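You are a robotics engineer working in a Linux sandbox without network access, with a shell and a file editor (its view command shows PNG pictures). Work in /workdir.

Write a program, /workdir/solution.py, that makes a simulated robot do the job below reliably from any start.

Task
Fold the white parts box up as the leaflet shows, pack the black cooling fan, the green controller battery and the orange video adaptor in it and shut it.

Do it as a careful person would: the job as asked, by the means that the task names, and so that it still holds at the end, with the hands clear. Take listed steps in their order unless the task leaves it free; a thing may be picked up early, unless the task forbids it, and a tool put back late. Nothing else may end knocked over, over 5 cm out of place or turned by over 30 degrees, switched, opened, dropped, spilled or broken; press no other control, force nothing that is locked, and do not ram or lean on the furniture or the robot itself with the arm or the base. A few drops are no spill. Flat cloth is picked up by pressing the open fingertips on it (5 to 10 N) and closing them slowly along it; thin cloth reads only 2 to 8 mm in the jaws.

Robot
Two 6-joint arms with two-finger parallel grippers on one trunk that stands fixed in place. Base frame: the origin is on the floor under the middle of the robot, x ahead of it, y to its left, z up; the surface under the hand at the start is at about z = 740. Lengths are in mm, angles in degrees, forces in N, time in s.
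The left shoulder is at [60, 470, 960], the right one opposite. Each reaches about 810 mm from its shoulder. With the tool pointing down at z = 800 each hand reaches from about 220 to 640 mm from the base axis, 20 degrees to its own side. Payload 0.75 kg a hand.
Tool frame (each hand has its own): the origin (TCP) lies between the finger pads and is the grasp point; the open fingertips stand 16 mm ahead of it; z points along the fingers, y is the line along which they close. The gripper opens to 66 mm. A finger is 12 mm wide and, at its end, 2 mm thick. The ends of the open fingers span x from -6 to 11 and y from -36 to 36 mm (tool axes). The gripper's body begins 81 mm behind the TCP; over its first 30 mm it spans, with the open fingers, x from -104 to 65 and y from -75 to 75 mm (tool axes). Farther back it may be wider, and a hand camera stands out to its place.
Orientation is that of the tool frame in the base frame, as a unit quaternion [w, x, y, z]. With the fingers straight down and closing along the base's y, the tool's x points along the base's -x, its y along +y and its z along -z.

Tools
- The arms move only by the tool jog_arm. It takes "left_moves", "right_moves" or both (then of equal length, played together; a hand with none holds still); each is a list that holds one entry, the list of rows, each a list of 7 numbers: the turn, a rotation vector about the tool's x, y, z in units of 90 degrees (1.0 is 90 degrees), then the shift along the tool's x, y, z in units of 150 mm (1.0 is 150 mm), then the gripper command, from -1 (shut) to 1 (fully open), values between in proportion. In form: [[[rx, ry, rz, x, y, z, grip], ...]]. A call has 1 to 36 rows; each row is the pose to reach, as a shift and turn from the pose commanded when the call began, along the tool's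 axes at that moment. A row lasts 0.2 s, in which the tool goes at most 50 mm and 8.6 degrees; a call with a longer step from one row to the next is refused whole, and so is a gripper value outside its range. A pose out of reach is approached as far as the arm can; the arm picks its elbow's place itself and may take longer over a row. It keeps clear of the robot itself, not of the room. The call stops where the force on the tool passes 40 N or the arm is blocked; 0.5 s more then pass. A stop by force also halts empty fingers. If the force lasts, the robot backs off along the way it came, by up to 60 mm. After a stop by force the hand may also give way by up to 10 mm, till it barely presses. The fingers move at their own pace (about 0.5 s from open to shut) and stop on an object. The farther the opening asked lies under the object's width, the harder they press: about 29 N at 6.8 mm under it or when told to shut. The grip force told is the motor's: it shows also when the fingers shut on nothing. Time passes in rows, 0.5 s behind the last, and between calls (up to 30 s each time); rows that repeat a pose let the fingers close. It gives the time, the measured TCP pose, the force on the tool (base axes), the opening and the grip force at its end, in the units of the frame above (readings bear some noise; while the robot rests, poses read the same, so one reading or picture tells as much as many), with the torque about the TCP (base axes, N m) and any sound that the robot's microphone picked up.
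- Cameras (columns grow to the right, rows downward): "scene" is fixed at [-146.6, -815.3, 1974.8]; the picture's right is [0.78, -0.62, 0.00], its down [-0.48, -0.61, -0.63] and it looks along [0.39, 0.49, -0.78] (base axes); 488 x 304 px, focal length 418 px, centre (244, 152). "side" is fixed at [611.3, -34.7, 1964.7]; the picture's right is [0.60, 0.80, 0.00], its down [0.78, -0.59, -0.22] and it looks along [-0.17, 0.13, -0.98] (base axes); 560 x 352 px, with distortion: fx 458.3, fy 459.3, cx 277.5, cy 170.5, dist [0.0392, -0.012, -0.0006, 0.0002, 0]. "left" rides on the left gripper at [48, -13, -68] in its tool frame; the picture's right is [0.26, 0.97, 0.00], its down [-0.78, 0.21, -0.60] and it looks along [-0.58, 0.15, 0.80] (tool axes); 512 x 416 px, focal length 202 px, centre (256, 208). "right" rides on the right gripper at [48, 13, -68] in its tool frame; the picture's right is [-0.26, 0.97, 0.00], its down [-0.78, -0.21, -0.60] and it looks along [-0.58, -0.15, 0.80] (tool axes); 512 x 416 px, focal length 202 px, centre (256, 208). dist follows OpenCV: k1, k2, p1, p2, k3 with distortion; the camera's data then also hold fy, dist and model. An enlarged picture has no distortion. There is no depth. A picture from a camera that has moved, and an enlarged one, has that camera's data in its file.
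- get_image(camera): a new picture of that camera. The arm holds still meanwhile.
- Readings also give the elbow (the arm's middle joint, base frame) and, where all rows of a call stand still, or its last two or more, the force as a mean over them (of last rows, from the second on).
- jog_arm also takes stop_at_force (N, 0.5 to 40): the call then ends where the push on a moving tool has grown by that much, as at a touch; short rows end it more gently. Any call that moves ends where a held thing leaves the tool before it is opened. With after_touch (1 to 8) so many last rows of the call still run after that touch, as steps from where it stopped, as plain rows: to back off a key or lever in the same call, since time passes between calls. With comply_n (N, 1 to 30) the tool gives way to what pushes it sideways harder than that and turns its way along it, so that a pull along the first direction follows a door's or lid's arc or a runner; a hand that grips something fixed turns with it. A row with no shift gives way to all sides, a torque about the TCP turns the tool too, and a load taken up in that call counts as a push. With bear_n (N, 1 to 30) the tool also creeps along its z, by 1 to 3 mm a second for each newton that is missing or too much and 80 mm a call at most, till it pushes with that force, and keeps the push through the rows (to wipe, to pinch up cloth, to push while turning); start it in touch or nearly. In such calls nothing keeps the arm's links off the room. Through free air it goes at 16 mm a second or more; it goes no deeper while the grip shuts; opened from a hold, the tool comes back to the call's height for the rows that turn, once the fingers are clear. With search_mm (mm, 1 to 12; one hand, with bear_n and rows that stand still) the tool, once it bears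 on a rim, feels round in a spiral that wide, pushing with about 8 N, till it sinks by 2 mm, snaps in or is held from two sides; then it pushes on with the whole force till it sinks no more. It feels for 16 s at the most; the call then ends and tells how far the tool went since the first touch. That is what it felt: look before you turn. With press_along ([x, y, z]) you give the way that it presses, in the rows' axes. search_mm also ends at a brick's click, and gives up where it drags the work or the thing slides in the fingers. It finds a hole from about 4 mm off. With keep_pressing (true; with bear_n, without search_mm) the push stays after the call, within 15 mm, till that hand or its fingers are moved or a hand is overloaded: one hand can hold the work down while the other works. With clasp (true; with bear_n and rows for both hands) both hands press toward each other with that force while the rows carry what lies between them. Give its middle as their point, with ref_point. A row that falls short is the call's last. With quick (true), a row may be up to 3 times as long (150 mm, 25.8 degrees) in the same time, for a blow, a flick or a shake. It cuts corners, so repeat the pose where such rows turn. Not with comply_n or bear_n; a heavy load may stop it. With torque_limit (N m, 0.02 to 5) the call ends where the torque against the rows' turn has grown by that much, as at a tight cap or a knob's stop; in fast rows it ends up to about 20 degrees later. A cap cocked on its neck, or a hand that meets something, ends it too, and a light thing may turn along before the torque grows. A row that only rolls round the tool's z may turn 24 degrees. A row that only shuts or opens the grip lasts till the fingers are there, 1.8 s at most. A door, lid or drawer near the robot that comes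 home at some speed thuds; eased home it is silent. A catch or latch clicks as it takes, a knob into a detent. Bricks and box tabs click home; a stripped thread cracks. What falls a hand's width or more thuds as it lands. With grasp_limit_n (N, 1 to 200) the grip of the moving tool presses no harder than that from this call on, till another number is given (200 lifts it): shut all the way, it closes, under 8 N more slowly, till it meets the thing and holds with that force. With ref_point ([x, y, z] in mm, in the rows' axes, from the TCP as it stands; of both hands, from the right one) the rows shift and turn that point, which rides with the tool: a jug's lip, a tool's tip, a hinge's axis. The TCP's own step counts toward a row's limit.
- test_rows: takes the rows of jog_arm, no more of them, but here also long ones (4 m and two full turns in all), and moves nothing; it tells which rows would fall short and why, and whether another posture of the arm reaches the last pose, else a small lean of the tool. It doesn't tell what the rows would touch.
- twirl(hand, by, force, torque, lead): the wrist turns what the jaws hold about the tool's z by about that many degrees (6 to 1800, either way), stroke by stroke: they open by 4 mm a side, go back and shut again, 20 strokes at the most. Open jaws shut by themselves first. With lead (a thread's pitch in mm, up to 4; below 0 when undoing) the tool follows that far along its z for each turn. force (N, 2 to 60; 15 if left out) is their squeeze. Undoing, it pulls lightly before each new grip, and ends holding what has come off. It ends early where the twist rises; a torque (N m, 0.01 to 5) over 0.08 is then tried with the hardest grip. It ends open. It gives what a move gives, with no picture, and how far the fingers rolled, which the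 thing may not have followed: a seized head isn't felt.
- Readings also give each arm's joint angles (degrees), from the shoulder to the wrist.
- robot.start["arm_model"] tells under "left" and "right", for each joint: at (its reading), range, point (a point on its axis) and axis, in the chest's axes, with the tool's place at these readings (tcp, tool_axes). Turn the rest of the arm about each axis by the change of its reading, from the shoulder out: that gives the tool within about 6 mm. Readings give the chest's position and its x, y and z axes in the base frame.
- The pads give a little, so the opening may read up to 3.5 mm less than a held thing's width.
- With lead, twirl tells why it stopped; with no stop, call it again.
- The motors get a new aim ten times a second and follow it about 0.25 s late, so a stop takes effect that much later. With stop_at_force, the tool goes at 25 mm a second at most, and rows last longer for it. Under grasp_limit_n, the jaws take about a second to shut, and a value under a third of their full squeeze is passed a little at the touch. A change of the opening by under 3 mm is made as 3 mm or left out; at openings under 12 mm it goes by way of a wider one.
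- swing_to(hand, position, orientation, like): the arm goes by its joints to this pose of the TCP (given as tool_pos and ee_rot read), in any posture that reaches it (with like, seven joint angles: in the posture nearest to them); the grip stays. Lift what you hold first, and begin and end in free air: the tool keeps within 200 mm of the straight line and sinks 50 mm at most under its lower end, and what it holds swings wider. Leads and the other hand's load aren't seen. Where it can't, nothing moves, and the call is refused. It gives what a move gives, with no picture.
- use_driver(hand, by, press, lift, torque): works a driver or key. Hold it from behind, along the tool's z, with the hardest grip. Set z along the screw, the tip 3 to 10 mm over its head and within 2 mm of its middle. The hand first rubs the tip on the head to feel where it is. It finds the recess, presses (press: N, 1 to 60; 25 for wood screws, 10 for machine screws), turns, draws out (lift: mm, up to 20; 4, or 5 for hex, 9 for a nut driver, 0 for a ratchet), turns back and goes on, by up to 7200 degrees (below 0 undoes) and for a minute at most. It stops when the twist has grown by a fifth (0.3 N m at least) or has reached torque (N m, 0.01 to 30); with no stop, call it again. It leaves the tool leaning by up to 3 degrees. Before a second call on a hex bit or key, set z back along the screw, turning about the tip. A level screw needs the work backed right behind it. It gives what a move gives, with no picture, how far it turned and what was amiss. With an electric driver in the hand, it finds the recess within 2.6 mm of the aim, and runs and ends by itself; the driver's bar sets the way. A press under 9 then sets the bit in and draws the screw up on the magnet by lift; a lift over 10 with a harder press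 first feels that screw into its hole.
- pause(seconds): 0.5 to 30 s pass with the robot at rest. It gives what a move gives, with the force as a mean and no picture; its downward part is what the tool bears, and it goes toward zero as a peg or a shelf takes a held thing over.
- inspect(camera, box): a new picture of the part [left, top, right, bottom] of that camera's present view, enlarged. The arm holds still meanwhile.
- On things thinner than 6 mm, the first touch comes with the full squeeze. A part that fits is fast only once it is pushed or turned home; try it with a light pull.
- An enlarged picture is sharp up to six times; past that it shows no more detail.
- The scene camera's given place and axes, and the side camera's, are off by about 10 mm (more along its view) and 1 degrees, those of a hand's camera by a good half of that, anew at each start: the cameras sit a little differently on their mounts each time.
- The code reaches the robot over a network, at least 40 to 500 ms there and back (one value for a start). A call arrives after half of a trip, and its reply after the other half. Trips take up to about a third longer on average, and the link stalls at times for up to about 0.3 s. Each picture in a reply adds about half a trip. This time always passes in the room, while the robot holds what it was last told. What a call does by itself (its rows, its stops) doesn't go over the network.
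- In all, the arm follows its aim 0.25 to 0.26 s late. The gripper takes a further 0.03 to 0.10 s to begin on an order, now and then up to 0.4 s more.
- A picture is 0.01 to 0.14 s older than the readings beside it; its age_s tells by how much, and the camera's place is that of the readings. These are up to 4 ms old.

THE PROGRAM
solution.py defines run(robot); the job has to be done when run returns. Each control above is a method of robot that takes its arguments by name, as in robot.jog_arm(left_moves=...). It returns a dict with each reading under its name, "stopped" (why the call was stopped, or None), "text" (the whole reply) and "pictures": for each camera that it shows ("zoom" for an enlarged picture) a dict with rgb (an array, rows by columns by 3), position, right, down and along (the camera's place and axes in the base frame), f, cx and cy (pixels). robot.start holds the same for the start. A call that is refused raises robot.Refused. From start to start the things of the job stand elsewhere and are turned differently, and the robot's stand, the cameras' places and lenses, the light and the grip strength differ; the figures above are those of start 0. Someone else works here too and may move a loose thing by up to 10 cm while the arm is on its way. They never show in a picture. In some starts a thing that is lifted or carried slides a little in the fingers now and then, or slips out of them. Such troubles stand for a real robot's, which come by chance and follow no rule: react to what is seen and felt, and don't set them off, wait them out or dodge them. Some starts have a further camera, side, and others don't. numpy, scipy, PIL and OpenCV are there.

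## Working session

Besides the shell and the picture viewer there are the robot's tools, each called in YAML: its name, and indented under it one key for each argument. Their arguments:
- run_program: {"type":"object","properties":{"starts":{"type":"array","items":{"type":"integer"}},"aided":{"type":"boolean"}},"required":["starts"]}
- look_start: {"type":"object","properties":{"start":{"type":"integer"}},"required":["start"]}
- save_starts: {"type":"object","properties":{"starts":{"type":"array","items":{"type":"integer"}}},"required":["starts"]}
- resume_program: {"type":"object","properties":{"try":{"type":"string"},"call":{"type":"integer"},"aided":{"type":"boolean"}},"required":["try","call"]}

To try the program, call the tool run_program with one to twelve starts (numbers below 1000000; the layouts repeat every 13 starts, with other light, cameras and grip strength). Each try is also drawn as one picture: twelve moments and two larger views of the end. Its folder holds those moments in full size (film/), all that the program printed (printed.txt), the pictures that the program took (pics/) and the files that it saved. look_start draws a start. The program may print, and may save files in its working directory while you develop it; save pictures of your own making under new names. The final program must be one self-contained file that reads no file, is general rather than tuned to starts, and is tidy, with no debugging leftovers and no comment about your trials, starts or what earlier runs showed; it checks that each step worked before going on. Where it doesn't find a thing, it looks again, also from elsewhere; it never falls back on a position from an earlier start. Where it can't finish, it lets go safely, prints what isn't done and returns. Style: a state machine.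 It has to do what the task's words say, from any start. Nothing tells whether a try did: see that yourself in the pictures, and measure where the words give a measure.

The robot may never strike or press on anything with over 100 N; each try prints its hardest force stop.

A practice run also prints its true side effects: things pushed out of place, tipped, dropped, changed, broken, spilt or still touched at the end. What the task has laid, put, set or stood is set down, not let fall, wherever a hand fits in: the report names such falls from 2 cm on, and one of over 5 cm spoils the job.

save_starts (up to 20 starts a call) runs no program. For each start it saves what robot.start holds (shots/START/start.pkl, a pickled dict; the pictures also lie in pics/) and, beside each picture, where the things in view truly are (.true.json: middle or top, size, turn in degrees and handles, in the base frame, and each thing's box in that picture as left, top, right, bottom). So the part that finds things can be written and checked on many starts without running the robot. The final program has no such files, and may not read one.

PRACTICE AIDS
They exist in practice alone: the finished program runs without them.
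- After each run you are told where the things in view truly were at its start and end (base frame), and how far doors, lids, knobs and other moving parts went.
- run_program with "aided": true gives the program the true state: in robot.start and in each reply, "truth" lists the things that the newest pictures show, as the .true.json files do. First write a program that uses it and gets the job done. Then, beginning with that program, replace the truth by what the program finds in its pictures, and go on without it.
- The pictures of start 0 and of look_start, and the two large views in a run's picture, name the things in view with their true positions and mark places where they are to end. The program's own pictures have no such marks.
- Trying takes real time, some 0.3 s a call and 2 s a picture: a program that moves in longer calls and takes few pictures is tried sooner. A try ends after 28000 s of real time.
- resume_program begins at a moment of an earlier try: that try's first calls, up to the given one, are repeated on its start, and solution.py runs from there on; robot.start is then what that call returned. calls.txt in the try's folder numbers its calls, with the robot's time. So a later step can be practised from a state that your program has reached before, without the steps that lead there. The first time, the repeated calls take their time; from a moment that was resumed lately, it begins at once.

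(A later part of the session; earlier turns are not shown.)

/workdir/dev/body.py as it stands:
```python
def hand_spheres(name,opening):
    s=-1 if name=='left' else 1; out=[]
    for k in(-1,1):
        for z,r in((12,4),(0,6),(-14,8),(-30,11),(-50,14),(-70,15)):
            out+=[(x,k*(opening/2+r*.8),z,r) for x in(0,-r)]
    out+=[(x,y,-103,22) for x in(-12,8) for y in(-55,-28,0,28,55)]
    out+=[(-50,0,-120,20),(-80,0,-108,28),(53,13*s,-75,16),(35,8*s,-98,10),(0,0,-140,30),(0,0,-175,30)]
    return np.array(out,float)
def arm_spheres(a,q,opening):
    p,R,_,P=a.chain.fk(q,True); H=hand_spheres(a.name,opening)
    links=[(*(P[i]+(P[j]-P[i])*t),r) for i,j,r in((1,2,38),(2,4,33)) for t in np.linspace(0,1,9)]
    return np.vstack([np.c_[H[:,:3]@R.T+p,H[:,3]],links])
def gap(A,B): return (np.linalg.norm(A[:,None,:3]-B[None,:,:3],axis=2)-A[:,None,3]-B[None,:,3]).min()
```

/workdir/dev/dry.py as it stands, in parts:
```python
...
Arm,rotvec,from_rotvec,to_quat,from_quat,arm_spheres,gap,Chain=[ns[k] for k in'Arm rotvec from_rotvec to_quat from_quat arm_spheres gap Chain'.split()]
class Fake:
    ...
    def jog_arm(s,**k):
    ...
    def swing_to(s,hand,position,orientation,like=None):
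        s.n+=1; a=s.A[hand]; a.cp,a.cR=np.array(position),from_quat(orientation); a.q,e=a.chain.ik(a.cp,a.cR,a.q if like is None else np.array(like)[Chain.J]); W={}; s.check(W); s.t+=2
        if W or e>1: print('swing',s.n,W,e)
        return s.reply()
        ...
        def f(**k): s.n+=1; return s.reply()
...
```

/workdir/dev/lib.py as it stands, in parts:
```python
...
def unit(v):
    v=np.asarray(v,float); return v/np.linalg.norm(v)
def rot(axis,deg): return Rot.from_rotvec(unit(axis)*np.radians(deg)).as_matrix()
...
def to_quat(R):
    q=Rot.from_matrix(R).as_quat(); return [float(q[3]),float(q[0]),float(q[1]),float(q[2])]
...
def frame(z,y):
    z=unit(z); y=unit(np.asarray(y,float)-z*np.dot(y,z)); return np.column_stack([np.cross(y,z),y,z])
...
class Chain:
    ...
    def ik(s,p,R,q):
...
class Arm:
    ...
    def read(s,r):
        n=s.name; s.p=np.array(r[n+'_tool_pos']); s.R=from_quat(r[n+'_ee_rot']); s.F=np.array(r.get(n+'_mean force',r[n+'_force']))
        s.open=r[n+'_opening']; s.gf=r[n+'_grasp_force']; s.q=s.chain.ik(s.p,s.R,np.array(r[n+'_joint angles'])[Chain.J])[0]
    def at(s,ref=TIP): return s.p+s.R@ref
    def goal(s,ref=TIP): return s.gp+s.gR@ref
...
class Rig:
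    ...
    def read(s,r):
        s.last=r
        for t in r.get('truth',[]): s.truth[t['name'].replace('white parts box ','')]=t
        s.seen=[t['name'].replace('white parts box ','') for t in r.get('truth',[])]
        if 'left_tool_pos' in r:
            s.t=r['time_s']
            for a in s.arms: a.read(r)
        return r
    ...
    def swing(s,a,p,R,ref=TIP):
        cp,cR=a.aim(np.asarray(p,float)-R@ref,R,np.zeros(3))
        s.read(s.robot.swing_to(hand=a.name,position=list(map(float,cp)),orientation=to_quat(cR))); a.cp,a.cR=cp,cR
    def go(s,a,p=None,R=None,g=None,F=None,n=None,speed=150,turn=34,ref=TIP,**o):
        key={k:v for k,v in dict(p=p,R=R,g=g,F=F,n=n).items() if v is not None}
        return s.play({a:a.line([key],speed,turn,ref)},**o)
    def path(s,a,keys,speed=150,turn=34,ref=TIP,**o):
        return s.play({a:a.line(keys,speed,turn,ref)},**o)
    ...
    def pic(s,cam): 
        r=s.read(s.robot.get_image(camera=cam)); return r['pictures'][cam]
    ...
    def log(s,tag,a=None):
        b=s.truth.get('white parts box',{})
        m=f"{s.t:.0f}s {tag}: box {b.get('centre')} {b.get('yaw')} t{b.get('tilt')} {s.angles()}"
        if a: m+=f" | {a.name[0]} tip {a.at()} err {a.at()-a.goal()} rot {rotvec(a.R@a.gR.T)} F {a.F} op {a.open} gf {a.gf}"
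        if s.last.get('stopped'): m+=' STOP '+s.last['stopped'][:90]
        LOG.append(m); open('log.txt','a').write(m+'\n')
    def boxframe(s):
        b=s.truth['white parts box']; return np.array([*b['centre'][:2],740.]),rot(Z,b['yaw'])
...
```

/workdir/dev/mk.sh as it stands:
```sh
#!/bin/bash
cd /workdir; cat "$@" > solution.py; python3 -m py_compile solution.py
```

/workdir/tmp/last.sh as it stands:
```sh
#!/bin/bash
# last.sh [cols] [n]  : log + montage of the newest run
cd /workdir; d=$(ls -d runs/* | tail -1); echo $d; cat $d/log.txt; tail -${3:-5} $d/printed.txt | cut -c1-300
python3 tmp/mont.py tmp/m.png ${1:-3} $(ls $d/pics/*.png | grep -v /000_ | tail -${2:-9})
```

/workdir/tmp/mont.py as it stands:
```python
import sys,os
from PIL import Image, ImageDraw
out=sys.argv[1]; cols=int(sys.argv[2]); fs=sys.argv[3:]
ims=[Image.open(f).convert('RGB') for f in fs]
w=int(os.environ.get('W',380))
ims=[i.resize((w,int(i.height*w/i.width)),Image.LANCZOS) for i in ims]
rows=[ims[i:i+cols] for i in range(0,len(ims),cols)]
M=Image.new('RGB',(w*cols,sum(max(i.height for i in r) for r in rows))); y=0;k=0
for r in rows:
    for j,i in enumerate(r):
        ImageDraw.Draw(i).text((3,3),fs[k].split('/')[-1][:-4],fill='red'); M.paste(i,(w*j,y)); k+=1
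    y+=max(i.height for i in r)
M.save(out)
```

View /workdir/tmp/m.png

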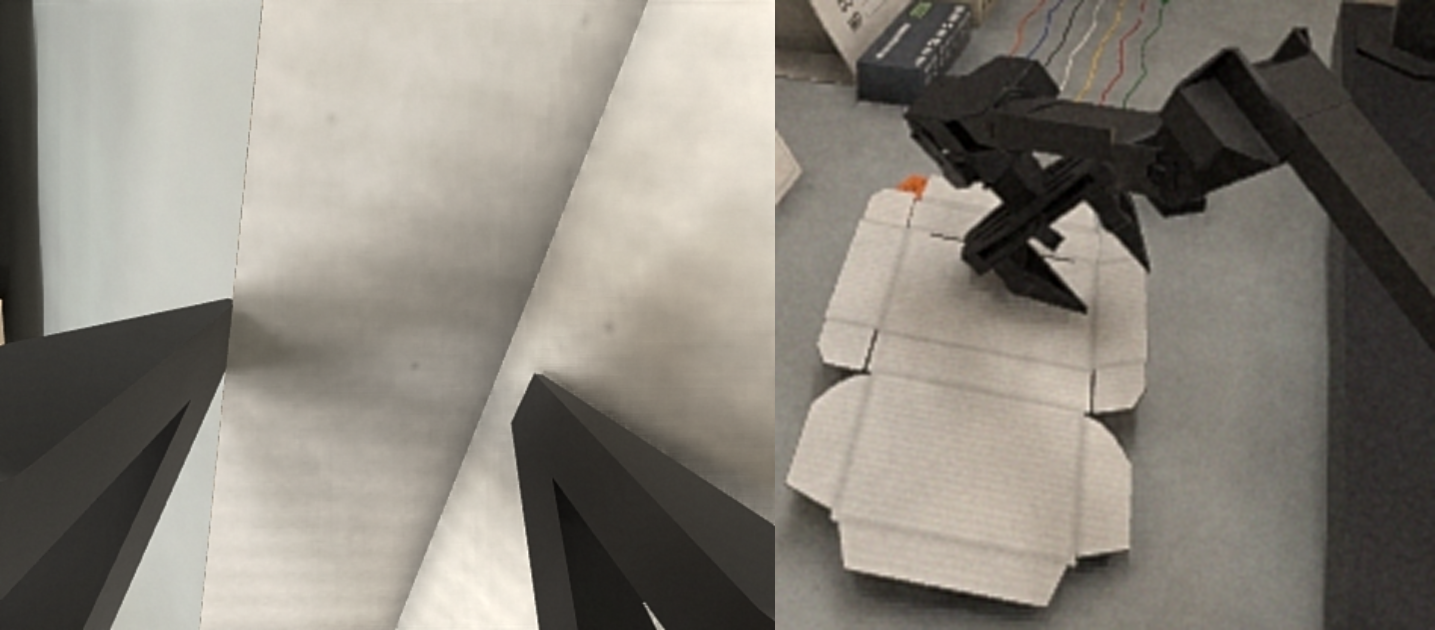

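```bash
cd /workdir; cat > dev/e9.py <<'E'
def run(robot):
    g=Rig(robot); L,R=g.L,g.R
    g.swing(R,(330,-300,1000),frame(-Z,Y)); g.swing(L,(340,90,900),frame(-Z,X))
    def scoop(edge,inward,r,S,N,top):
        o,B=g.boxframe(); E=o+B@np.array([*edge,0.]); U=B@np.array([*inward,0.]); s=1
        D=frame(-Z,U); ax=np.cross(Z,U)
        A=lambda:np.array([0,s*L.open/2,16]); Bf=lambda:np.array([0,-s*L.open/2,16])
        st=lambda:'A %s B %s'%tuple(np.round([U@(L.at(f())-E),L.at(f())[2]-740],1) for f in(A,Bf))
        g.go(L,E+U*30+25*Z,rot(ax,-2.2)@D,g=66,F=[0,0,0])
        g.path(L,[dict(p=E+U*30+2*Z),dict(F=-N*Z,n=3)],speed=40); g.log('--- land '+st(),L)
        for i in range(3):
            h=L.at(Bf())[2]-L.at(A())[2]+2.8
            if abs(h-.3)<.25: break
            g.go(L,R=rot(ax,-(h-.3)/66*57.3)@L.gR,n=2); g.log('level '+st(),L)
        g.go(L,g=0,n=1,grasp_limit_n=S); g.log('close '+st(),L)
        pa=L.at(A()); pa[2]=743
        g.go(L,pa+Z*1.5,R=rot(ax,top)@D,ref=A(),turn=20); g.log(f'turn {top} '+st(),L)
        g.path(L,[dict(F=-3*Z,n=2),dict(g=L.open+7,n=1),dict(n=2)]); g.log('let go '+st(),L)
        g.path(L,[dict(F=[0,0,0],p=L.goal()+Z*40)]); g.log('up',L)
        g.read(robot.pause(seconds=5)); g.log('later')
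    scoop((-131,0),(1,0),44.5,9,15,38)
    for goal,hold in((60,0),(60,6),(90,0),(110,0),(125,0),(140,0)):
        o,B=g.boxframe(); U=B[:,0]; C=o+B@np.array([-86.5,0,1.4]); now=g.truth['left side']['now']
        t=lambda a:-U*np.cos(np.radians(a))+Z*np.sin(np.radians(a))
        Rt=lambda a:frame(-t(a),t(a+90))
        a0=max(now,42); P=C+t(now)*24
        g.go(L,P+t(a0)*45,Rt(a0),g=24,grasp_limit_n=200); g.go(L,P,speed=80); g.path(L,[dict(g=0,n=1),dict(n=3)]); g.log('pinch',L)
        g.path(L,[dict(p=C+t(a)*24,R=Rt(a)) for a in np.linspace(a0,goal,2+int(abs(goal-a0)//7))]); g.log(f'fold {goal}',L)
        if hold: g.read(robot.pause(seconds=hold))
        g.path(L,[dict(g=40,n=1),dict(n=2),dict(p=L.goal()+t(goal)*45)]); g.log('free',L)
        g.read(robot.pause(seconds=4)); g.log('later')
    g.read(robot.pause(seconds=20)); g.log('much later'); g.pic('left'); g.pic('scene')
E
dev/mk.sh dev/lib.py dev/body.py dev/e9.py; python3 dev/dry.py 1
```

```text
call 13 {'left stand': -22.0} after 18s later: box [445.0, 85.0, 741.0] 8.0 
call 14 {'left stand': -12.4} after 18s later: box [445.0, 85.0, 741.0] 8.0 
call 15 {'left stand': 5.7} after 18s later: box [445.0, 85.0, 741.0] 8.0 
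call 19 {'left stand': -22.0} after 27s later: box [445.0, 85.0, 741.0] 8.0 
call 20 {'left stand': -12.4} after 27s later: box [445.0, 85.0, 741.0] 8.0 
call 21 {'left stand': 5.7} after 27s later: box [445.0, 85.0, 741.0] 8.0 
call 26 {'left stand': -22.0} after 34s later: box [445.0, 85.0, 741.0] 8.0 
call 27 {'left stand': -12.4} after 34s later: box [445.0, 85.0, 741.0] 8.0 
call 28 {'left stand': 5.7} after 34s later: box [445.0, 85.0, 741.0] 8.0 
call 32 {'left stand': -22.0} after 44s later: box [445.0, 85.0, 741.0] 8.0 
call 33 {'left stand': -12.4} after 44s later: box [445.0, 85.0, 741.0] 8.0 
call 34 {'left stand': 5.7} after 44s later: box [445.0, 85.0, 741.0] 8.0 
call 38 {'left stand': -22.0} after 53s later: box [445.0, 85.0, 741.0] 8.0 
call 39 {'left stand': -12.4} after 53s later: box [445.0, 85.0, 741.0] 8.0 
call 40 {'left stand': 5.7} after 53s later: box [445.0, 85.0, 741.0] 8.0 
call 44 {'left stand': -22.0} after 66s later: box [445.0, 85.0, 741.0] 8.0 
call 45 {'left stand': -12.4} after 66s later: box [445.0, 85.0, 741.0] 8.0 
call 46 {'left stand': 5.7} after 66s later: box [445.0, 85.0, 741.0] 8.0 
unreachable left [389.7  77.2 767.1] 4.764483914866091
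call 47 {'left joint1': -8.7} after 72s pinch: box [445.0, 85.0, 741.0] 8.0 
unreachable left [389.7  77.2 767.1] 4.764483914866233
unreachable left [389.7  77.2 767.1] 4.764483914865636
unreachable left [389.7  77.2 767.1] 4.764483914865693
unreachable left [406.8  79.6 781.6] 13.194229643617732
unreachable left [423.8  82.  796. ] 22.00595592122319
call 48 {'left joint1': -8.7} after 76s fold 140: box [445.0, 85.0, 741.0] 8
start 1 calls 52 time 78
```

```bash
cd /workdir; python3 - <<'E'
s=open('dev/e9.py').read()
s=s.replace("    def scoop(","""    o,B=g.boxframe(); P=o+B@np.array([0,50,3.]); D=frame(-Z,X)
    g.go(L,P+Z*25,D,g=0); g.path(L,[dict(p=P),dict(F=-6*Z,n=2),dict(p=P+[45,230,0]),dict(F=[0,0,0],n=1),dict(p=P+[45,230,40])],speed=70); g.log('dragged',L)
    if not hasattr(robot,'__dict__') or 'A' in robot.__dict__:
        for t in robot.start['truth']:
            if t['name']=='white parts box': t['centre']=[490,315,741]
        g.read(robot.start)
    g.pic('scene')
    def scoop(""",1)
open('dev/e9.py','w').write(s)
E
dev/mk.sh dev/lib.py dev/body.py dev/e9.py; python3 dev/dry.py 1
```

```text
start 1 calls 55 time 85
```

```bash
cd /workdir; python3 - <<'E'
s=open('dev/e9.py').read()
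i=s.index("    if not hasattr"); j=s.index("    g.pic('scene')\n    def scoop")
open('dev/e9.py','w').write(s[:i]+s[j:])
E
dev/mk.sh dev/lib.py dev/body.py dev/e9.py
```

```text
(no output)
```

run_program:
  starts: [1]
  aided: true

```text
start 1: the program ran to its end; ended at 155 s after 52 calls; force stops 0; side effects: none; picture: runs/020_start1/film.png
truly, at the start (base frame, mm): white parts box middle [445.0, 85.0, 741.0], turned 8.0 degrees; black cooling fan middle [330.0, -191.0, 748.0], turned -58.0 degrees; white parts box inside top [445.0, 86.0, 743.0], turned 8.0 degrees; green controller battery middle [455.0, -177.0, 748.0], turned 96.0 degrees; orange video adaptor middle [597.0, -122.0, 748.0], turned -104.0 degrees; white parts box left side middle [337.0, 69.0, 741.0], turned to 0.0 degrees (shut 90.0, open 0.0); white parts box left back ear middle [323.0, 167.0, 741.0], turned to 0.0 degrees (shut 90.0, open 0.0); white parts box left front ear middle [351.0, -32.0, 741.0], turned to -0.0 degrees (shut 90.0, open 0.0); white parts box back wall middle [431.0, 183.0, 741.0], turned to -0.0 degrees (shut 90.0, open 0.0); white parts box front wall middle [459.0, -14.0, 741.0], turned to -0.0 degrees (shut 90.0, open 0.0); white parts box wall top middle [463.0, -39.0, 741.0], turned to -0.0 degrees (shut 90.0, open 0.0); white parts box left lid wing middle [319.0, 265.0, 741.0], turned to 0.0 degrees (shut 90.0, open 0.0); white parts box inner wall middle [466.0, -65.0, 741.0], turned to 0.0 degrees (shut 90.0, open 0.0); white parts box lid middle [418.0, 276.0, 741.0], turned to 0.0 degrees (shut 90.0, open 0.0); white parts box right side middle [553.0, 100.0, 741.0], turned to 0.0 degrees (shut 90.0, open 0.0); white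 parts box right back ear middle [539.0, 198.0, 741.0], turned to 0.0 degrees (shut 90.0, open 0.0)
truly, at the end (base frame, mm): white parts box middle [586.0, 307.0, 742.0], turned 7.0 degrees; black cooling fan middle [330.0, -191.0, 748.0], turned -58.0 degrees; white parts box inside top [586.0, 308.0, 743.0], turned 7.0 degrees; green controller battery middle [455.0, -177.0, 748.0], turned 96.0 degrees; orange video adaptor middle [597.0, -122.0, 748.0], turned -104.0 degrees; white parts box left side middle [492.0, 295.0, 763.0], turned to 69.8 degrees (shut 90.0, open 0.0); white parts box left back ear middle [480.0, 393.0, 763.0], turned to 0.2 degrees (shut 90.0, open 0.0); white parts box left front ear middle [505.0, 194.0, 763.0], turned to -0.2 degrees (shut 90.0, open 0.0); white parts box back wall middle [574.0, 405.0, 742.0], turned to -0.0 degrees (shut 90.0, open 0.0); white parts box front wall middle [598.0, 208.0, 742.0], turned to 0.4 degrees (shut 90.0, open 0.0); white parts box wall top middle [601.0, 183.0, 742.0], turned to -0.0 degrees (shut 90.0, open 0.0); white parts box inner wall middle [604.0, 157.0, 742.0], turned to 0.0 degrees (shut 90.0, open 0.0); white parts box left lid wing middle [464.0, 489.0, 742.0], turned to 0.2 degrees (shut 90.0, open 0.0); white parts box right side middle [694.0, 320.0, 742.0], turned to 0.3 degrees (shut 90.0, open 0.0); white parts box lid middle [563.0, 499.0, 742.0], turned to -0.0 degrees (shut 90.0, open 0.0); white parts box right back ear middle [682.0, 418.0, 742.0], turned to 0.3 degrees (shut 90.0, open 0.0)
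truly, parts that move: white parts box left side turns from 90 (shut) to 0 (open) degrees: 0 at the start, 0 to 126.1 on the way, 69.8 at the end; white parts box left back ear turns from 90 (shut) to 0 (open) degrees: 0 at the start, 0 to 0.2 on the way, 0.2 at the end; white parts box left front ear turns from 90 (shut) to 0 (open) degrees: -0 at the start, -0.2 to 0.2 on the way, -0.2 at the end; white parts box back wall turns from 90 (shut) to 0 (open) degrees: -0 at the start, -0 to 0.2 on the way, -0 at the end; white parts box front wall turns from 90 (shut) to 0 (open) degrees: -0 at the start, -0 to 0.8 on the way, 0.4 at the end; white parts box wall top turns from 90 (shut) to 0 (open) degrees: -0 at the start, -0 to -0 on the way, -0 at the end; white parts box left lid wing turns from 90 (shut) to 0 (open) degrees: 0 at the start, 0 to 0.2 on the way, 0.2 at the end; white parts box inner wall turns from 90 (shut) to 0 (open) degrees: 0 at the start, 0 to 0 on the way, 0 at the end
unreachable left [512.2 293.8 770.6] 7.786022592325821
unreachable left [513.9 294.  768.9] 17.27025523982553
unreachable left [515.6 294.2 767.1] 26.371226322492817
unreachable left [515.6 294.2 767.1] 26.371985795101466
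unreachable left [515.6 294.2 767.1] 26.37198584406144
unreachable left [515.6 294.2 767.1] 26.371985844063374
unreachable left [532.7 296.3 781.6] 39.88282391557698
unreachable left [549.8 298.4 796. ] 53.95922880034266
```

```bash
cd /workdir; tmp/last.sh 3 3 | cut -c1-240
```

```text
runs/020_start1
11s dragged: box [487.0, 299.0, 741.0] 7.0 t0 {} | l tip [482.4 366.  781.1] err [-0.6  1.5 -1.9] rot [0.2 0.3 0. ] F [-0.8  0.1 -6.2] op 0.0 gf 22.8
15s --- land A [63.2  3.8] B [-2.6  1.1]: box [487.0, 299.0, 741.0] 7.0 t0 {} | l tip [387.1 286.6 742.4] err [ 0.3 -0.1  0.4] rot [ 0.1 -0.1 -0.2] F [ 2.5 -1.8 22.8] op 65.9 gf 0.1
20s close A [55.6  2.9] B [-1.8  1. ]: box [485.0, 298.0, 741.0] 7.0 t0 {} | l tip [383.7 286.2 741.9] err [-3.  -0.4 -0.1] rot [ 0.3  0.3 -0.3] F [-3.8  1.4 27. ] op 57.4 gf 8.3
24s turn 38 A [51.4  6.4] B [13.  36.7]: box [485.0, 298.0, 741.0] 7.0 t0 {'left side': 48.3} | l tip [389.1 285.9 761.5] err [-0.7 -0.9 -0.6] rot [ 0.1  0.3 -0. ] F [-2.4  0.3 15.4] op 49.0 gf 5.4
26s let go A [51.1  6.2] B [ 8.6 40.3]: box [493.0, 299.0, 741.0] 7.0 t0 {'left side': 20.6} | l tip [386.9 284.3 763.2] err [-2.9 -2.5  1. ] rot [ 0.1  0.7 -0.2] F [-4.5  0.9 10.7] op 54.5 gf 0.0
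27s up: box [494.0, 299.0, 741.0] 7.0 t0 {'left side': 20.6} | l tip [387.9 286.9 798.1] err [-1.9  0.  -4.1] rot [0.4 0.8 0.2] F [ 5.1 -2.4 -5.9] op 56.5 gf 0.0
32s later: box [494.0, 299.0, 741.0] 7.0 t0 {'left side': 20.6}
39s pinch: box [497.0, 299.0, 741.0] 7.0 t0 {'left side': 20.2} | l tip [388.1 281.6 753.4] err [ 2.2 -4.2  3.5] rot [-0.8 -0.5 -0.3] F [-7.4  3.8 12.5] op 6.1 gf 29.4
40s fold 60: box [499.0, 297.0, 741.0] 6.0 t0 {'left side': 55.7} | l tip [401.2 285.6 767.8] err [ 4.9 -1.4  5.6] rot [-0.2 -1.  -0.2] F [-2.1  2.8  1.3] op 2.2 gf 29.1
42s free: box [506.0, 298.0, 742.0] 7.0 t0 {'left side': 24.7} | l tip [373.9 283.4 801.4] err [ 0.  -0.8  0.3] rot [0.1 0.1 0. ] F [ 6.1 -3.9 -6.9] op 40.1 gf 0.1
47s later: box [506.0, 298.0, 742.0] 7.0 t0 {'left side': 24.7}
51s pinch: box [508.0, 298.0, 741.0] 7.0 t0 {'left side': 22.8} | l tip [400.8 281.  753.6] err [ 2.3 -3.8  2.2] rot [-0.6 -0.3  0.1] F [-6.6  3.2 10.7] op 5.9 gf 29.0
53s fold 60: box [509.0, 297.0, 741.0] 7.0 t0 {'left side': 56.9} | l tip [412.1 285.2 766.1] err [ 3.9 -0.8  4. ] rot [ 0.2 -0.7 -0.1] F [ 0.7  0.3 -3.3] op 2.2 gf 28.9
62s free: box [513.0, 297.0, 742.0] 7.0 t0 {'left side': 31.7} | l tip [386.1 282.9 801.2] err [ 0.2 -0.3 -0. ] rot [-0.2 -0.1  0.1] F [ 5.3 -3.6 -5.9] op 40.0 gf 0.0
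67s later: box [513.0, 297.0, 742.0] 7.0 t0 {'left side': 31.7}
71s pinch: box [513.0, 297.0, 741.0] 7.0 t0 {'left side': 32.3} | l tip [410.4 280.8 757.9] err [ 3.5 -3.2  3.9] rot [-0.5 -0.8  0. ] F [-4.8  3.4  9.3] op 3.4 gf 29.0
75s fold 90: box [516.0, 294.0, 742.0] 5.0 t0 {'left side': 87.1} | l tip [429.6 284.2 768. ] err [ 2.4 -2.3  2.6] rot [-0.  -0.6 -0.7] F [-6.5  3.3  4. ] op 2.0 gf 29.3
77s free: box [527.0, 296.0, 742.0] 6.0 t0 {'left side': 42.8} | l tip [428.1 285.7 808.4] err [ 0.9 -0.7 -2. ] rot [-0.2  0.1 -0. ] F [-0.2 -1.8 -6.1] op 40.0 gf 0.0
82s later: box [527.0, 296.0, 742.0] 6.0 t0 {'left side': 42.8}
88s pinch: box [528.0, 296.0, 741.0] 6.0 t0 {'left side': 39.8} | l tip [427.6 282.8 760.5] err [ 4.2 -2.3  2.8] rot [-0.7 -0.8  0.2] F [-4.9  3.3  9. ] op 2.2 gf 28.9
91s fold 110: box [531.0, 293.0, 741.0] 4.0 t0 {'left side': 106.9, 'front wall': 0.8, 'right front ear': 0.8} | l tip [452.9 286.5 767.7] err [ 3.8 -1.3  3.7] rot [-0.3 -1.1 -0.5] F [-7.6  2.6  6.5] op 2.0 gf 28.4
93s free: box [547.0, 297.0, 742.0] 6.0 t0 {'left side': 54.6, 'front wall': 0.7} | l tip [465.2 289.  802.8] err [ 0.7 -0.4 -3.4] rot [0.3 0.3 0. ] F [ 0.7 -0.8 -6.7] op 40.0 gf 0.1
98s later: box [547.0, 297.0, 742.0] 6.0 t0 {'left side': 54.6, 'front wall': 0.7}
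104s pinch: box [547.0, 297.0, 742.0] 6.0 t0 {'left side': 53.6, 'front wall': 0.6, 'right front ear': 0.8} | l tip [450.3 284.9 764. ] err [ 3.2 -1.6  3.1] rot [-0.4 -0.5 -0. ] F [-5.5  3.2  7.5] op 2.0 gf 29.0
107s fold 125: box [550.0, 297.0, 741.0] 4.0 t0 {'left side': 122.1, 'front wall': 0.7, 'right front ear': 0.9} | l tip [478.9 287.8 766.1] err [ 4.2 -1.6  5. ] rot [-0.2 -1.2  0.1] F [-8.6  3.5  7.9] op 2.0 gf 29.3
110s free: box [571.0, 301.0, 741.0] 7.0 t0 {'left side': 63.3, 'right front ear': 0.8} | l tip [500.5 292.7 797. ] err [ 0.2  0.6 -1. ] rot [ 0.2 -0.2  0.4] F [-17.2   4.7   2.8] op 40.0 gf 0.1
115s later: box [571.0, 301.0, 741.0] 7.0 t0 {'left side': 63.3, 'right front ear': 0.8}
121s pinch: box [571.0, 301.0, 741.0] 7.0 t0 {'left side': 62.5, 'right front ear': 0.8} | l tip [475.8 289.1 765.1] err [ 1.3 -0.1  2.3] rot [-0.4 -0.1  0.1] F [-6.5  3.1  4.4] op 2.0 gf 29.1
   !! left hand out of reach, approached as far as the arm can: row 21 (row 21: joint 2 at its end (1 is at the shoulder); short by 3.0 mm and 5.0 degrees)
126s fold 140: box [569.0, 301.0, 741.0] 6.0 t0 {'left side': 126.1, 'front wall': 0.6, 'right front ear': 0.8} | l tip [500.9 291.7 765.4] err [-2.5 -1.   8.6] rot [  1.4 -12.3   0.3] F [-15.2   3.9   6.9] op 2.0 gf 29.3
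129s free: box [586.0, 307.0, 742.0] 7.0 t0 {'left side': 69.8} | l tip [498.2 309.9 786.8] err [-39.4  13.    1. ] rot [  2.5 -12.6  -0.8] F [20.5 -5.6 -5.5] op 40.0 gf 0.0
134s later: box [586.0, 307.0, 742.0] 7.0 t0 {'left side': 69.8}
154s much later: box [586.0, 307.0, 742.0] 7.0 t0 {'left side': 69.8}
unreachable left [515.6 294.2 767.1] 26.371985795101466
unreachable left [515.6 294.2 767.1] 26.37198584406144
unreachable left [515.6 294.2 767.1] 26.371985844063374
unreachable left [532.7 296.3 781.6] 39.88282391557698
unreachable left [549.8 298.4 796. ] 53.95922880034266
```

```bash
cd /workdir; python3 - <<'E'
s=open('dev/e9.py').read()
s=s.replace("[45,230,0]","[35,270,0]").replace("[45,230,40]","[35,270,40]")
s=s.replace("((60,0),(60,6),(90,0),(110,0),(125,0),(140,0))","((125,0),(125,5),(125,10),(125,20),(125,30),(140,10))")
s=s.replace("g.path(L,[dict(g=40,n=1),dict(n=2),dict(p=L.goal()+t(goal)*45)]); g.log('free',L)",
"""back=max(now,60); g.path(L,[dict(p=C+t(a)*24,R=Rt(a)) for a in np.linspace(goal,back+8,2+int(abs(goal-back)//7))]+[dict(g=30,n=4),dict(n=2),dict(p=C+t(back+8)*70)]); g.log(f'free after {hold}',L)""")
s=s.replace("        g.read(robot.pause(seconds=4)); g.log('later')\n","").replace("    g.read(robot.pause(seconds=20)); g.log('much later');","    g.read(robot.pause(seconds=30)); g.log('much later');")
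open('dev/e9.py','w').write(s)
E
dev/mk.sh dev/lib.py dev/body.py dev/e9.py
```

```text
(no output)
```

run_program:
  starts: [1]
  aided: true

```text
start 1: the program ran to its end; ended at 221 s after 50 calls; force stops 0; side effects: none; picture: runs/021_start1/film.png
truly, at the start (base frame, mm): white parts box middle [445.0, 85.0, 741.0], turned 8.0 degrees; black cooling fan middle [330.0, -191.0, 748.0], turned -58.0 degrees; white parts box inside top [445.0, 86.0, 743.0], turned 8.0 degrees; green controller battery middle [455.0, -177.0, 748.0], turned 96.0 degrees; orange video adaptor middle [597.0, -122.0, 748.0], turned -104.0 degrees; white parts box left side middle [337.0, 69.0, 741.0], turned to 0.0 degrees (shut 90.0, open 0.0); white parts box left back ear middle [323.0, 167.0, 741.0], turned to 0.0 degrees (shut 90.0, open 0.0); white parts box left front ear middle [351.0, -32.0, 741.0], turned to -0.0 degrees (shut 90.0, open 0.0); white parts box back wall middle [431.0, 183.0, 741.0], turned to -0.0 degrees (shut 90.0, open 0.0); white parts box front wall middle [459.0, -14.0, 741.0], turned to -0.0 degrees (shut 90.0, open 0.0); white parts box wall top middle [463.0, -39.0, 741.0], turned to -0.0 degrees (shut 90.0, open 0.0); white parts box left lid wing middle [319.0, 265.0, 741.0], turned to 0.0 degrees (shut 90.0, open 0.0); white parts box inner wall middle [466.0, -65.0, 741.0], turned to 0.0 degrees (shut 90.0, open 0.0); white parts box lid middle [418.0, 276.0, 741.0], turned to 0.0 degrees (shut 90.0, open 0.0); white parts box right side middle [553.0, 100.0, 741.0], turned to 0.0 degrees (shut 90.0, open 0.0); white parts box right back ear middle [539.0, 198.0, 741.0], turned to 0.0 degrees (shut 90.0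, open 0.0)
truly, at the end (base frame, mm): white parts box middle [490.0, 346.0, 742.0], turned 5.0 degrees; black cooling fan middle [330.0, -191.0, 748.0], turned -58.0 degrees; white parts box inside top [490.0, 348.0, 743.0], turned 5.0 degrees; green controller battery middle [455.0, -177.0, 748.0], turned 96.0 degrees; orange video adaptor middle [597.0, -122.0, 748.0], turned -104.0 degrees; white parts box left side middle [400.0, 339.0, 764.0], turned to 81.1 degrees (shut 90.0, open 0.0); white parts box left front ear middle [408.0, 237.0, 764.0], turned to -1.0 degrees (shut 90.0, open 0.0); white parts box left back ear middle [392.0, 437.0, 764.0], turned to -1.0 degrees (shut 90.0, open 0.0); white parts box front wall middle [498.0, 247.0, 742.0], turned to 0.5 degrees (shut 90.0, open 0.0); white parts box back wall middle [482.0, 445.0, 742.0], turned to -0.0 degrees (shut 90.0, open 0.0); white parts box wall top middle [500.0, 221.0, 742.0], turned to -0.0 degrees (shut 90.0, open 0.0); white parts box inner wall middle [503.0, 196.0, 742.0], turned to -0.0 degrees (shut 90.0, open 0.0); white parts box right side middle [599.0, 355.0, 742.0], turned to 0.2 degrees (shut 90.0, open 0.0); white parts box lid middle [474.0, 539.0, 742.0], turned to 0.0 degrees (shut 90.0, open 0.0); white parts box right front ear middle [607.0, 254.0, 742.0], turned to 1.0 degrees (shut 90.0, open 0.0); white parts box right back ear middle [590.0, 453.0, 742.0], turned to 0.1 degrees (shut 90.0, open 0.0)
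truly, parts that move: white parts box left side turns from 90 (shut) to 0 (open) degrees: 0 at the start, 0 to 138.2 on the way, 81.1 at the end; white parts box left back ear turns from 90 (shut) to 0 (open) degrees: 0 at the start, -5.4 to 0.2 on the way, -1 at the end; white parts box left front ear turns from 90 (shut) to 0 (open) degrees: -0 at the start, -5.1 to 0.3 on the way, -1 at the end; white parts box back wall turns from 90 (shut) to 0 (open) degrees: -0 at the start, -0.5 to 0.1 on the way, -0 at the end; white parts box front wall turns from 90 (shut) to 0 (open) degrees: -0 at the start, -0 to 0.9 on the way, 0.5 at the end; white parts box wall top turns from 90 (shut) to 0 (open) degrees: -0 at the start, -0 to -0 on the way, -0 at the end; white parts box left lid wing turns from 90 (shut) to 0 (open) degrees: 0 at the start, 0 to 0.1 on the way, 0.1 at the end; white parts box inner wall turns from 90 (shut) to 0 (open) degrees: 0 at the start, 0 to 0 on the way, -0 at the end
```

```bash
cd /workdir; tmp/last.sh 3 3 | cut -c1-200
```

```text
runs/021_start1
12s dragged: box [480.0, 340.0, 741.0] 7.0 t0 {} | l tip [474.7 405.3 781.3] err [ 1.7  0.8 -1.7] rot [ 0.3  0.  -0.4] F [-1.  -0.2 -6.2] op 0.0 gf 22.8
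15s --- land A [63.4  3.4] B [-2.5  1. ]: box [480.0, 340.0, 741.0] 7.0 t0 {} | l tip [380.1 328.9 742.2] err [0.3 1.2 0.2] rot [ 0.2  0.1 -0.2] F [-1.2  1.8 24.7] op 65.9 gf 0.1
21s close A [55.9  2.8] B [-2.3  0.8]: box [478.0, 340.0, 741.0] 7.0 t0 {} | l tip [376.4 328.7 741.8] err [-3.3  1.  -0.2] rot [ 0.4  0.4 -0.2] F [-1.4  0.7 30.7] op 58.3 gf 7.4
24s turn 38 A [53.6  6.4] B [13.7 37.2]: box [478.0, 340.0, 741.0] 7.0 t0 {'left side': 49.5} | l tip [383.3 328.6 761.8] err [ 0.8 -0.8 -0.6] rot [ 0.1 -0.3  0.2] F [-7.   2.6 18.5] op 50.4 gf 4.9
26s let go A [52.1  6.2] B [ 8.9 40.8]: box [481.0, 340.0, 741.0] 7.0 t0 {'left side': 21.0} | l tip [380.3 327.6 763.5] err [-2.3 -1.8  1.1] rot [0.  0.7 0.2] F [-8.6  1.6 12.4] op 55.3 gf 0.0
27s up: box [481.0, 340.0, 741.0] 7.0 t0 {'left side': 21.0} | l tip [382.9 328.9 799.9] err [ 0.4 -0.4 -2.6] rot [ 0.1 -0.   0.1] F [ 9.9 -3.3 -5.7] op 57.1 gf 0.0
33s later: box [481.0, 340.0, 741.0] 7.0 t0 {'left side': 21.0}
40s pinch: box [484.0, 340.0, 741.0] 7.0 t0 {'left side': 21.4} | l tip [376.  322.9 753.8] err [ 3.1 -3.9  3.8] rot [-0.5 -1.2  0. ] F [-9.5  3.7 15. ] op 5.9 gf 29.4
45s fold 125: box [487.0, 338.0, 741.0] 6.0 t0 {'left side': 122.0} | l tip [417.2 328.8 769. ] err [ 8.4 -2.4  8. ] rot [-0.7 -1.8  0.3] F [-2.   0.9 13.4] op 2.0 gf 29.1
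50s free after 0: box [486.0, 339.0, 741.0] 6.0 t0 {'left side': 62.1} | l tip [369.7 326.1 806.8] err [ 0.6 -0.1  0.5] rot [ 0.1 -0.3 -0.3] F [ 6.8 -4.  -5.7] op 29.5 gf 0.1
54s pinch: box [486.0, 338.0, 741.0] 6.0 t0 {'left side': 61.4} | l tip [392.6 327.1 764.7] err [ 3.8 -1.7  2.1] rot [-0.3 -0.5  0.2] F [-4.3  1.4  5.7] op 2.0 gf 29.2
58s fold 125: box [489.0, 336.0, 741.0] 4.0 t0 {'left side': 123.0, 'front wall': 0.6, 'right front ear': 0.8} | l tip [417.3 328.  765.2] err [ 3.6 -3.4  4.1] rot [-0.3 -0.8 -0.3] F [-6.7  0.1  8.7] 
69s free after 5: box [486.0, 341.0, 742.0] 7.0 t0 {'left side': 69.3, 'front wall': 0.6, 'right front ear': 0.7} | l tip [375.9 326.4 809. ] err [-0.4 -1.1  1.8] rot [-0.  -0.3 -0.1] F [ 5.9 -4.4 -5.
73s pinch: box [487.0, 341.0, 741.0] 7.0 t0 {'left side': 68.2, 'front wall': 0.6, 'right front ear': 0.7} | l tip [394.5 327.8 765.1] err [ 2.8 -1.6  1.2] rot [-0.3 -0.5  0. ] F [-3.4  1.9  3. ] op 2
77s fold 125: box [489.0, 340.0, 741.0] 5.0 t0 {'left side': 123.2, 'front wall': 0.7, 'right front ear': 0.8} | l tip [417.2 329.  765. ] err [ 3.4 -3.1  3.9] rot [-0.3 -0.8 -0.2] F [-6.3  1.3  8.4] 
92s free after 10: box [487.0, 342.0, 741.0] 7.0 t0 {'left side': 73.1, 'front wall': 0.7, 'right front ear': 0.8} | l tip [384.1 328.8 810.4] err [-0.8  0.2  0.7] rot [ 0.1 -0.1  0.1] F [ 5.6 -2.4 -6
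96s pinch: box [489.0, 342.0, 742.0] 7.0 t0 {'left side': 72.3, 'front wall': 0.7, 'right front ear': 0.8} | l tip [397.1 330.2 765.4] err [ 2.9 -0.4  1.1] rot [-0.1 -0.4  0.1] F [-4.6  2.8  3.5] op 2
99s fold 125: box [490.0, 341.0, 741.0] 5.0 t0 {'left side': 122.4, 'front wall': 0.8, 'right front ear': 0.9} | l tip [418.3 330.7 765.1] err [ 3.5 -2.4  4. ] rot [-0.3 -1.2 -0.1] F [-5.8  1.4  8.3] 
124s free after 20: box [488.0, 343.0, 742.0] 6.0 t0 {'left side': 73.1, 'front wall': 0.7, 'right front ear': 0.8} | l tip [389.9 329.9 810.2] err [-0.5 -0.2 -0.4] rot [ 0.   0.2 -0.2] F [ 1.5  0.5 -
128s pinch: box [490.0, 341.0, 742.0] 6.0 t0 {'left side': 72.3, 'front wall': 0.7, 'right front ear': 0.8} | l tip [398.7 330.6 763.9] err [ 3.7 -2.6 -0.5] rot [-0.3 -0.3 -0.1] F [-6.2  3.2  2.1] op 
131s fold 125: box [492.0, 342.0, 741.0] 4.0 t0 {'left side': 122.6, 'front wall': 0.9, 'right front ear': 1.1} | l tip [419.7 332.6 763.8] err [ 4.  -2.8  2.7] rot [-0.2 -0.9 -0.2] F [-6.1  0.9  7.9]
166s free after 30: box [489.0, 345.0, 742.0] 6.0 t0 {'left side': 73.1, 'front wall': 0.8, 'right front ear': 1.0} | l tip [391.9 331.7 810.7] err [ 0.7 -1.1  0.1] rot [0.2 0.3 0.1] F [ 0.5  1.3 -7.4
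171s pinch: box [491.0, 345.0, 742.0] 6.0 t0 {'left side': 72.5, 'front wall': 0.8, 'right front ear': 1.0} | l tip [398.6 332.8 765.9] err [ 2.6 -2.4  1.5] rot [-0.2 -0.2 -0.1] F [-6.4  3.   2.4] op 
174s fold 140: box [491.0, 346.0, 741.0] 5.0 t0 {'left side': 137.0, 'left back ear': -1.4, 'left front ear': -1.8, 'right front ear': 1.0} | l tip [425.3 335.4 762.3] err [ 4.1 -2.5  5.4] rot [-0.3 -
189s free after 10: box [490.0, 346.0, 742.0] 5.0 t0 {'left side': 81.1, 'left back ear': -1.0, 'left front ear': -1.0, 'right front ear': 1.0} | l tip [391.4 334.7 808.7] err [-0.8 -0.1 -1.9] rot [0.
220s much later: box [490.0, 346.0, 742.0] 5.0 t0 {'left side': 81.1, 'left back ear': -1.0, 'left front ear': -1.0, 'right front ear': 1.0}
```

```bash
cd /workdir; cat > dev/e10.py <<'E'
def clear(a,q,opening,low=40):
    P=arm_spheres(a,q,opening); m=np.minimum(q-a.chain.lim[:,0],a.chain.lim[:,1]-q).min()
    H=P[:-18]
    return m>4 and (P[:,2]-P[:,3]).min()>740+low and (np.hypot(np.maximum(H[:,0]-180,0),np.maximum(H[:,2]-835,0))-H[:,3]).min()>25 and (P[:,0]+P[:,3]).max()<620
def run(robot):
    g=Rig(robot); rec=[]; rng=np.random.default_rng(1)
    o,B=g.boxframe(); T=o+B[:,1]*60
    g.swing(g.R,(300,-400,1000),frame(-Z,Y))
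    for a,s in((g.L,-1),(g.R,1)):
        n=0
        for _ in range(20000):
            z=unit([*rng.uniform(-.8,.8,2),-1]); R=frame(z,rot(Z,rng.uniform(0,360))@X); h=rng.uniform(60,170)
            look=R@[-.58,-.15*s,.8]
            if look[2]>-.55: continue
            c=T+[*rng.uniform(-90,90,2),0]+look/look[2]*(h+70); p=c-R@[48,13*s,-68]
            q,e=a.chain.ik(p,R,a.gq*[1,1,1,0,1,0])
            if e>.1 or abs(q[3])>80 or q[4]<8 or abs(q[5])>150 or not clear(a,q,66): continue
            if a is g.R and n==0: pass
            g.read(robot.swing_to(hand=a.name,position=list(map(float,p)),orientation=to_quat(R),like=list(map(float,np.insert(q,2,0))))); a.cp,a.cR=p,R; a.gp,a.gR,a.gq=p,R,q; a.trim*=0
            if n in(3,4,5): robot.jog_arm(**{a.name+'_moves':[[[0,0,0,0,0,0,[0,-1,1][n-3]]]]})
            pic=g.pic(a.name); rec.append(dict(arm=a.name,pic=pic,p=a.p,R=a.R,q=a.q,qc=q,open=a.open,truth=dict(g.truth))); n+=1
            if n==12: break
        if a is g.L: g.swing(g.L,(250,480,1050),frame(-Z,Y))
    pickle.dump(rec,open('rec.pkl','wb'))
E
dev/mk.sh dev/lib.py dev/body.py dev/e10.py; python3 dev/dry.py 1 6 0 2 3
```

```text
start 1 calls 56 time 57
start 6 calls 56 time 57
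start 0 calls 56 time 57
start 2 calls 56 time 57
start 3 calls 56 time 57
```

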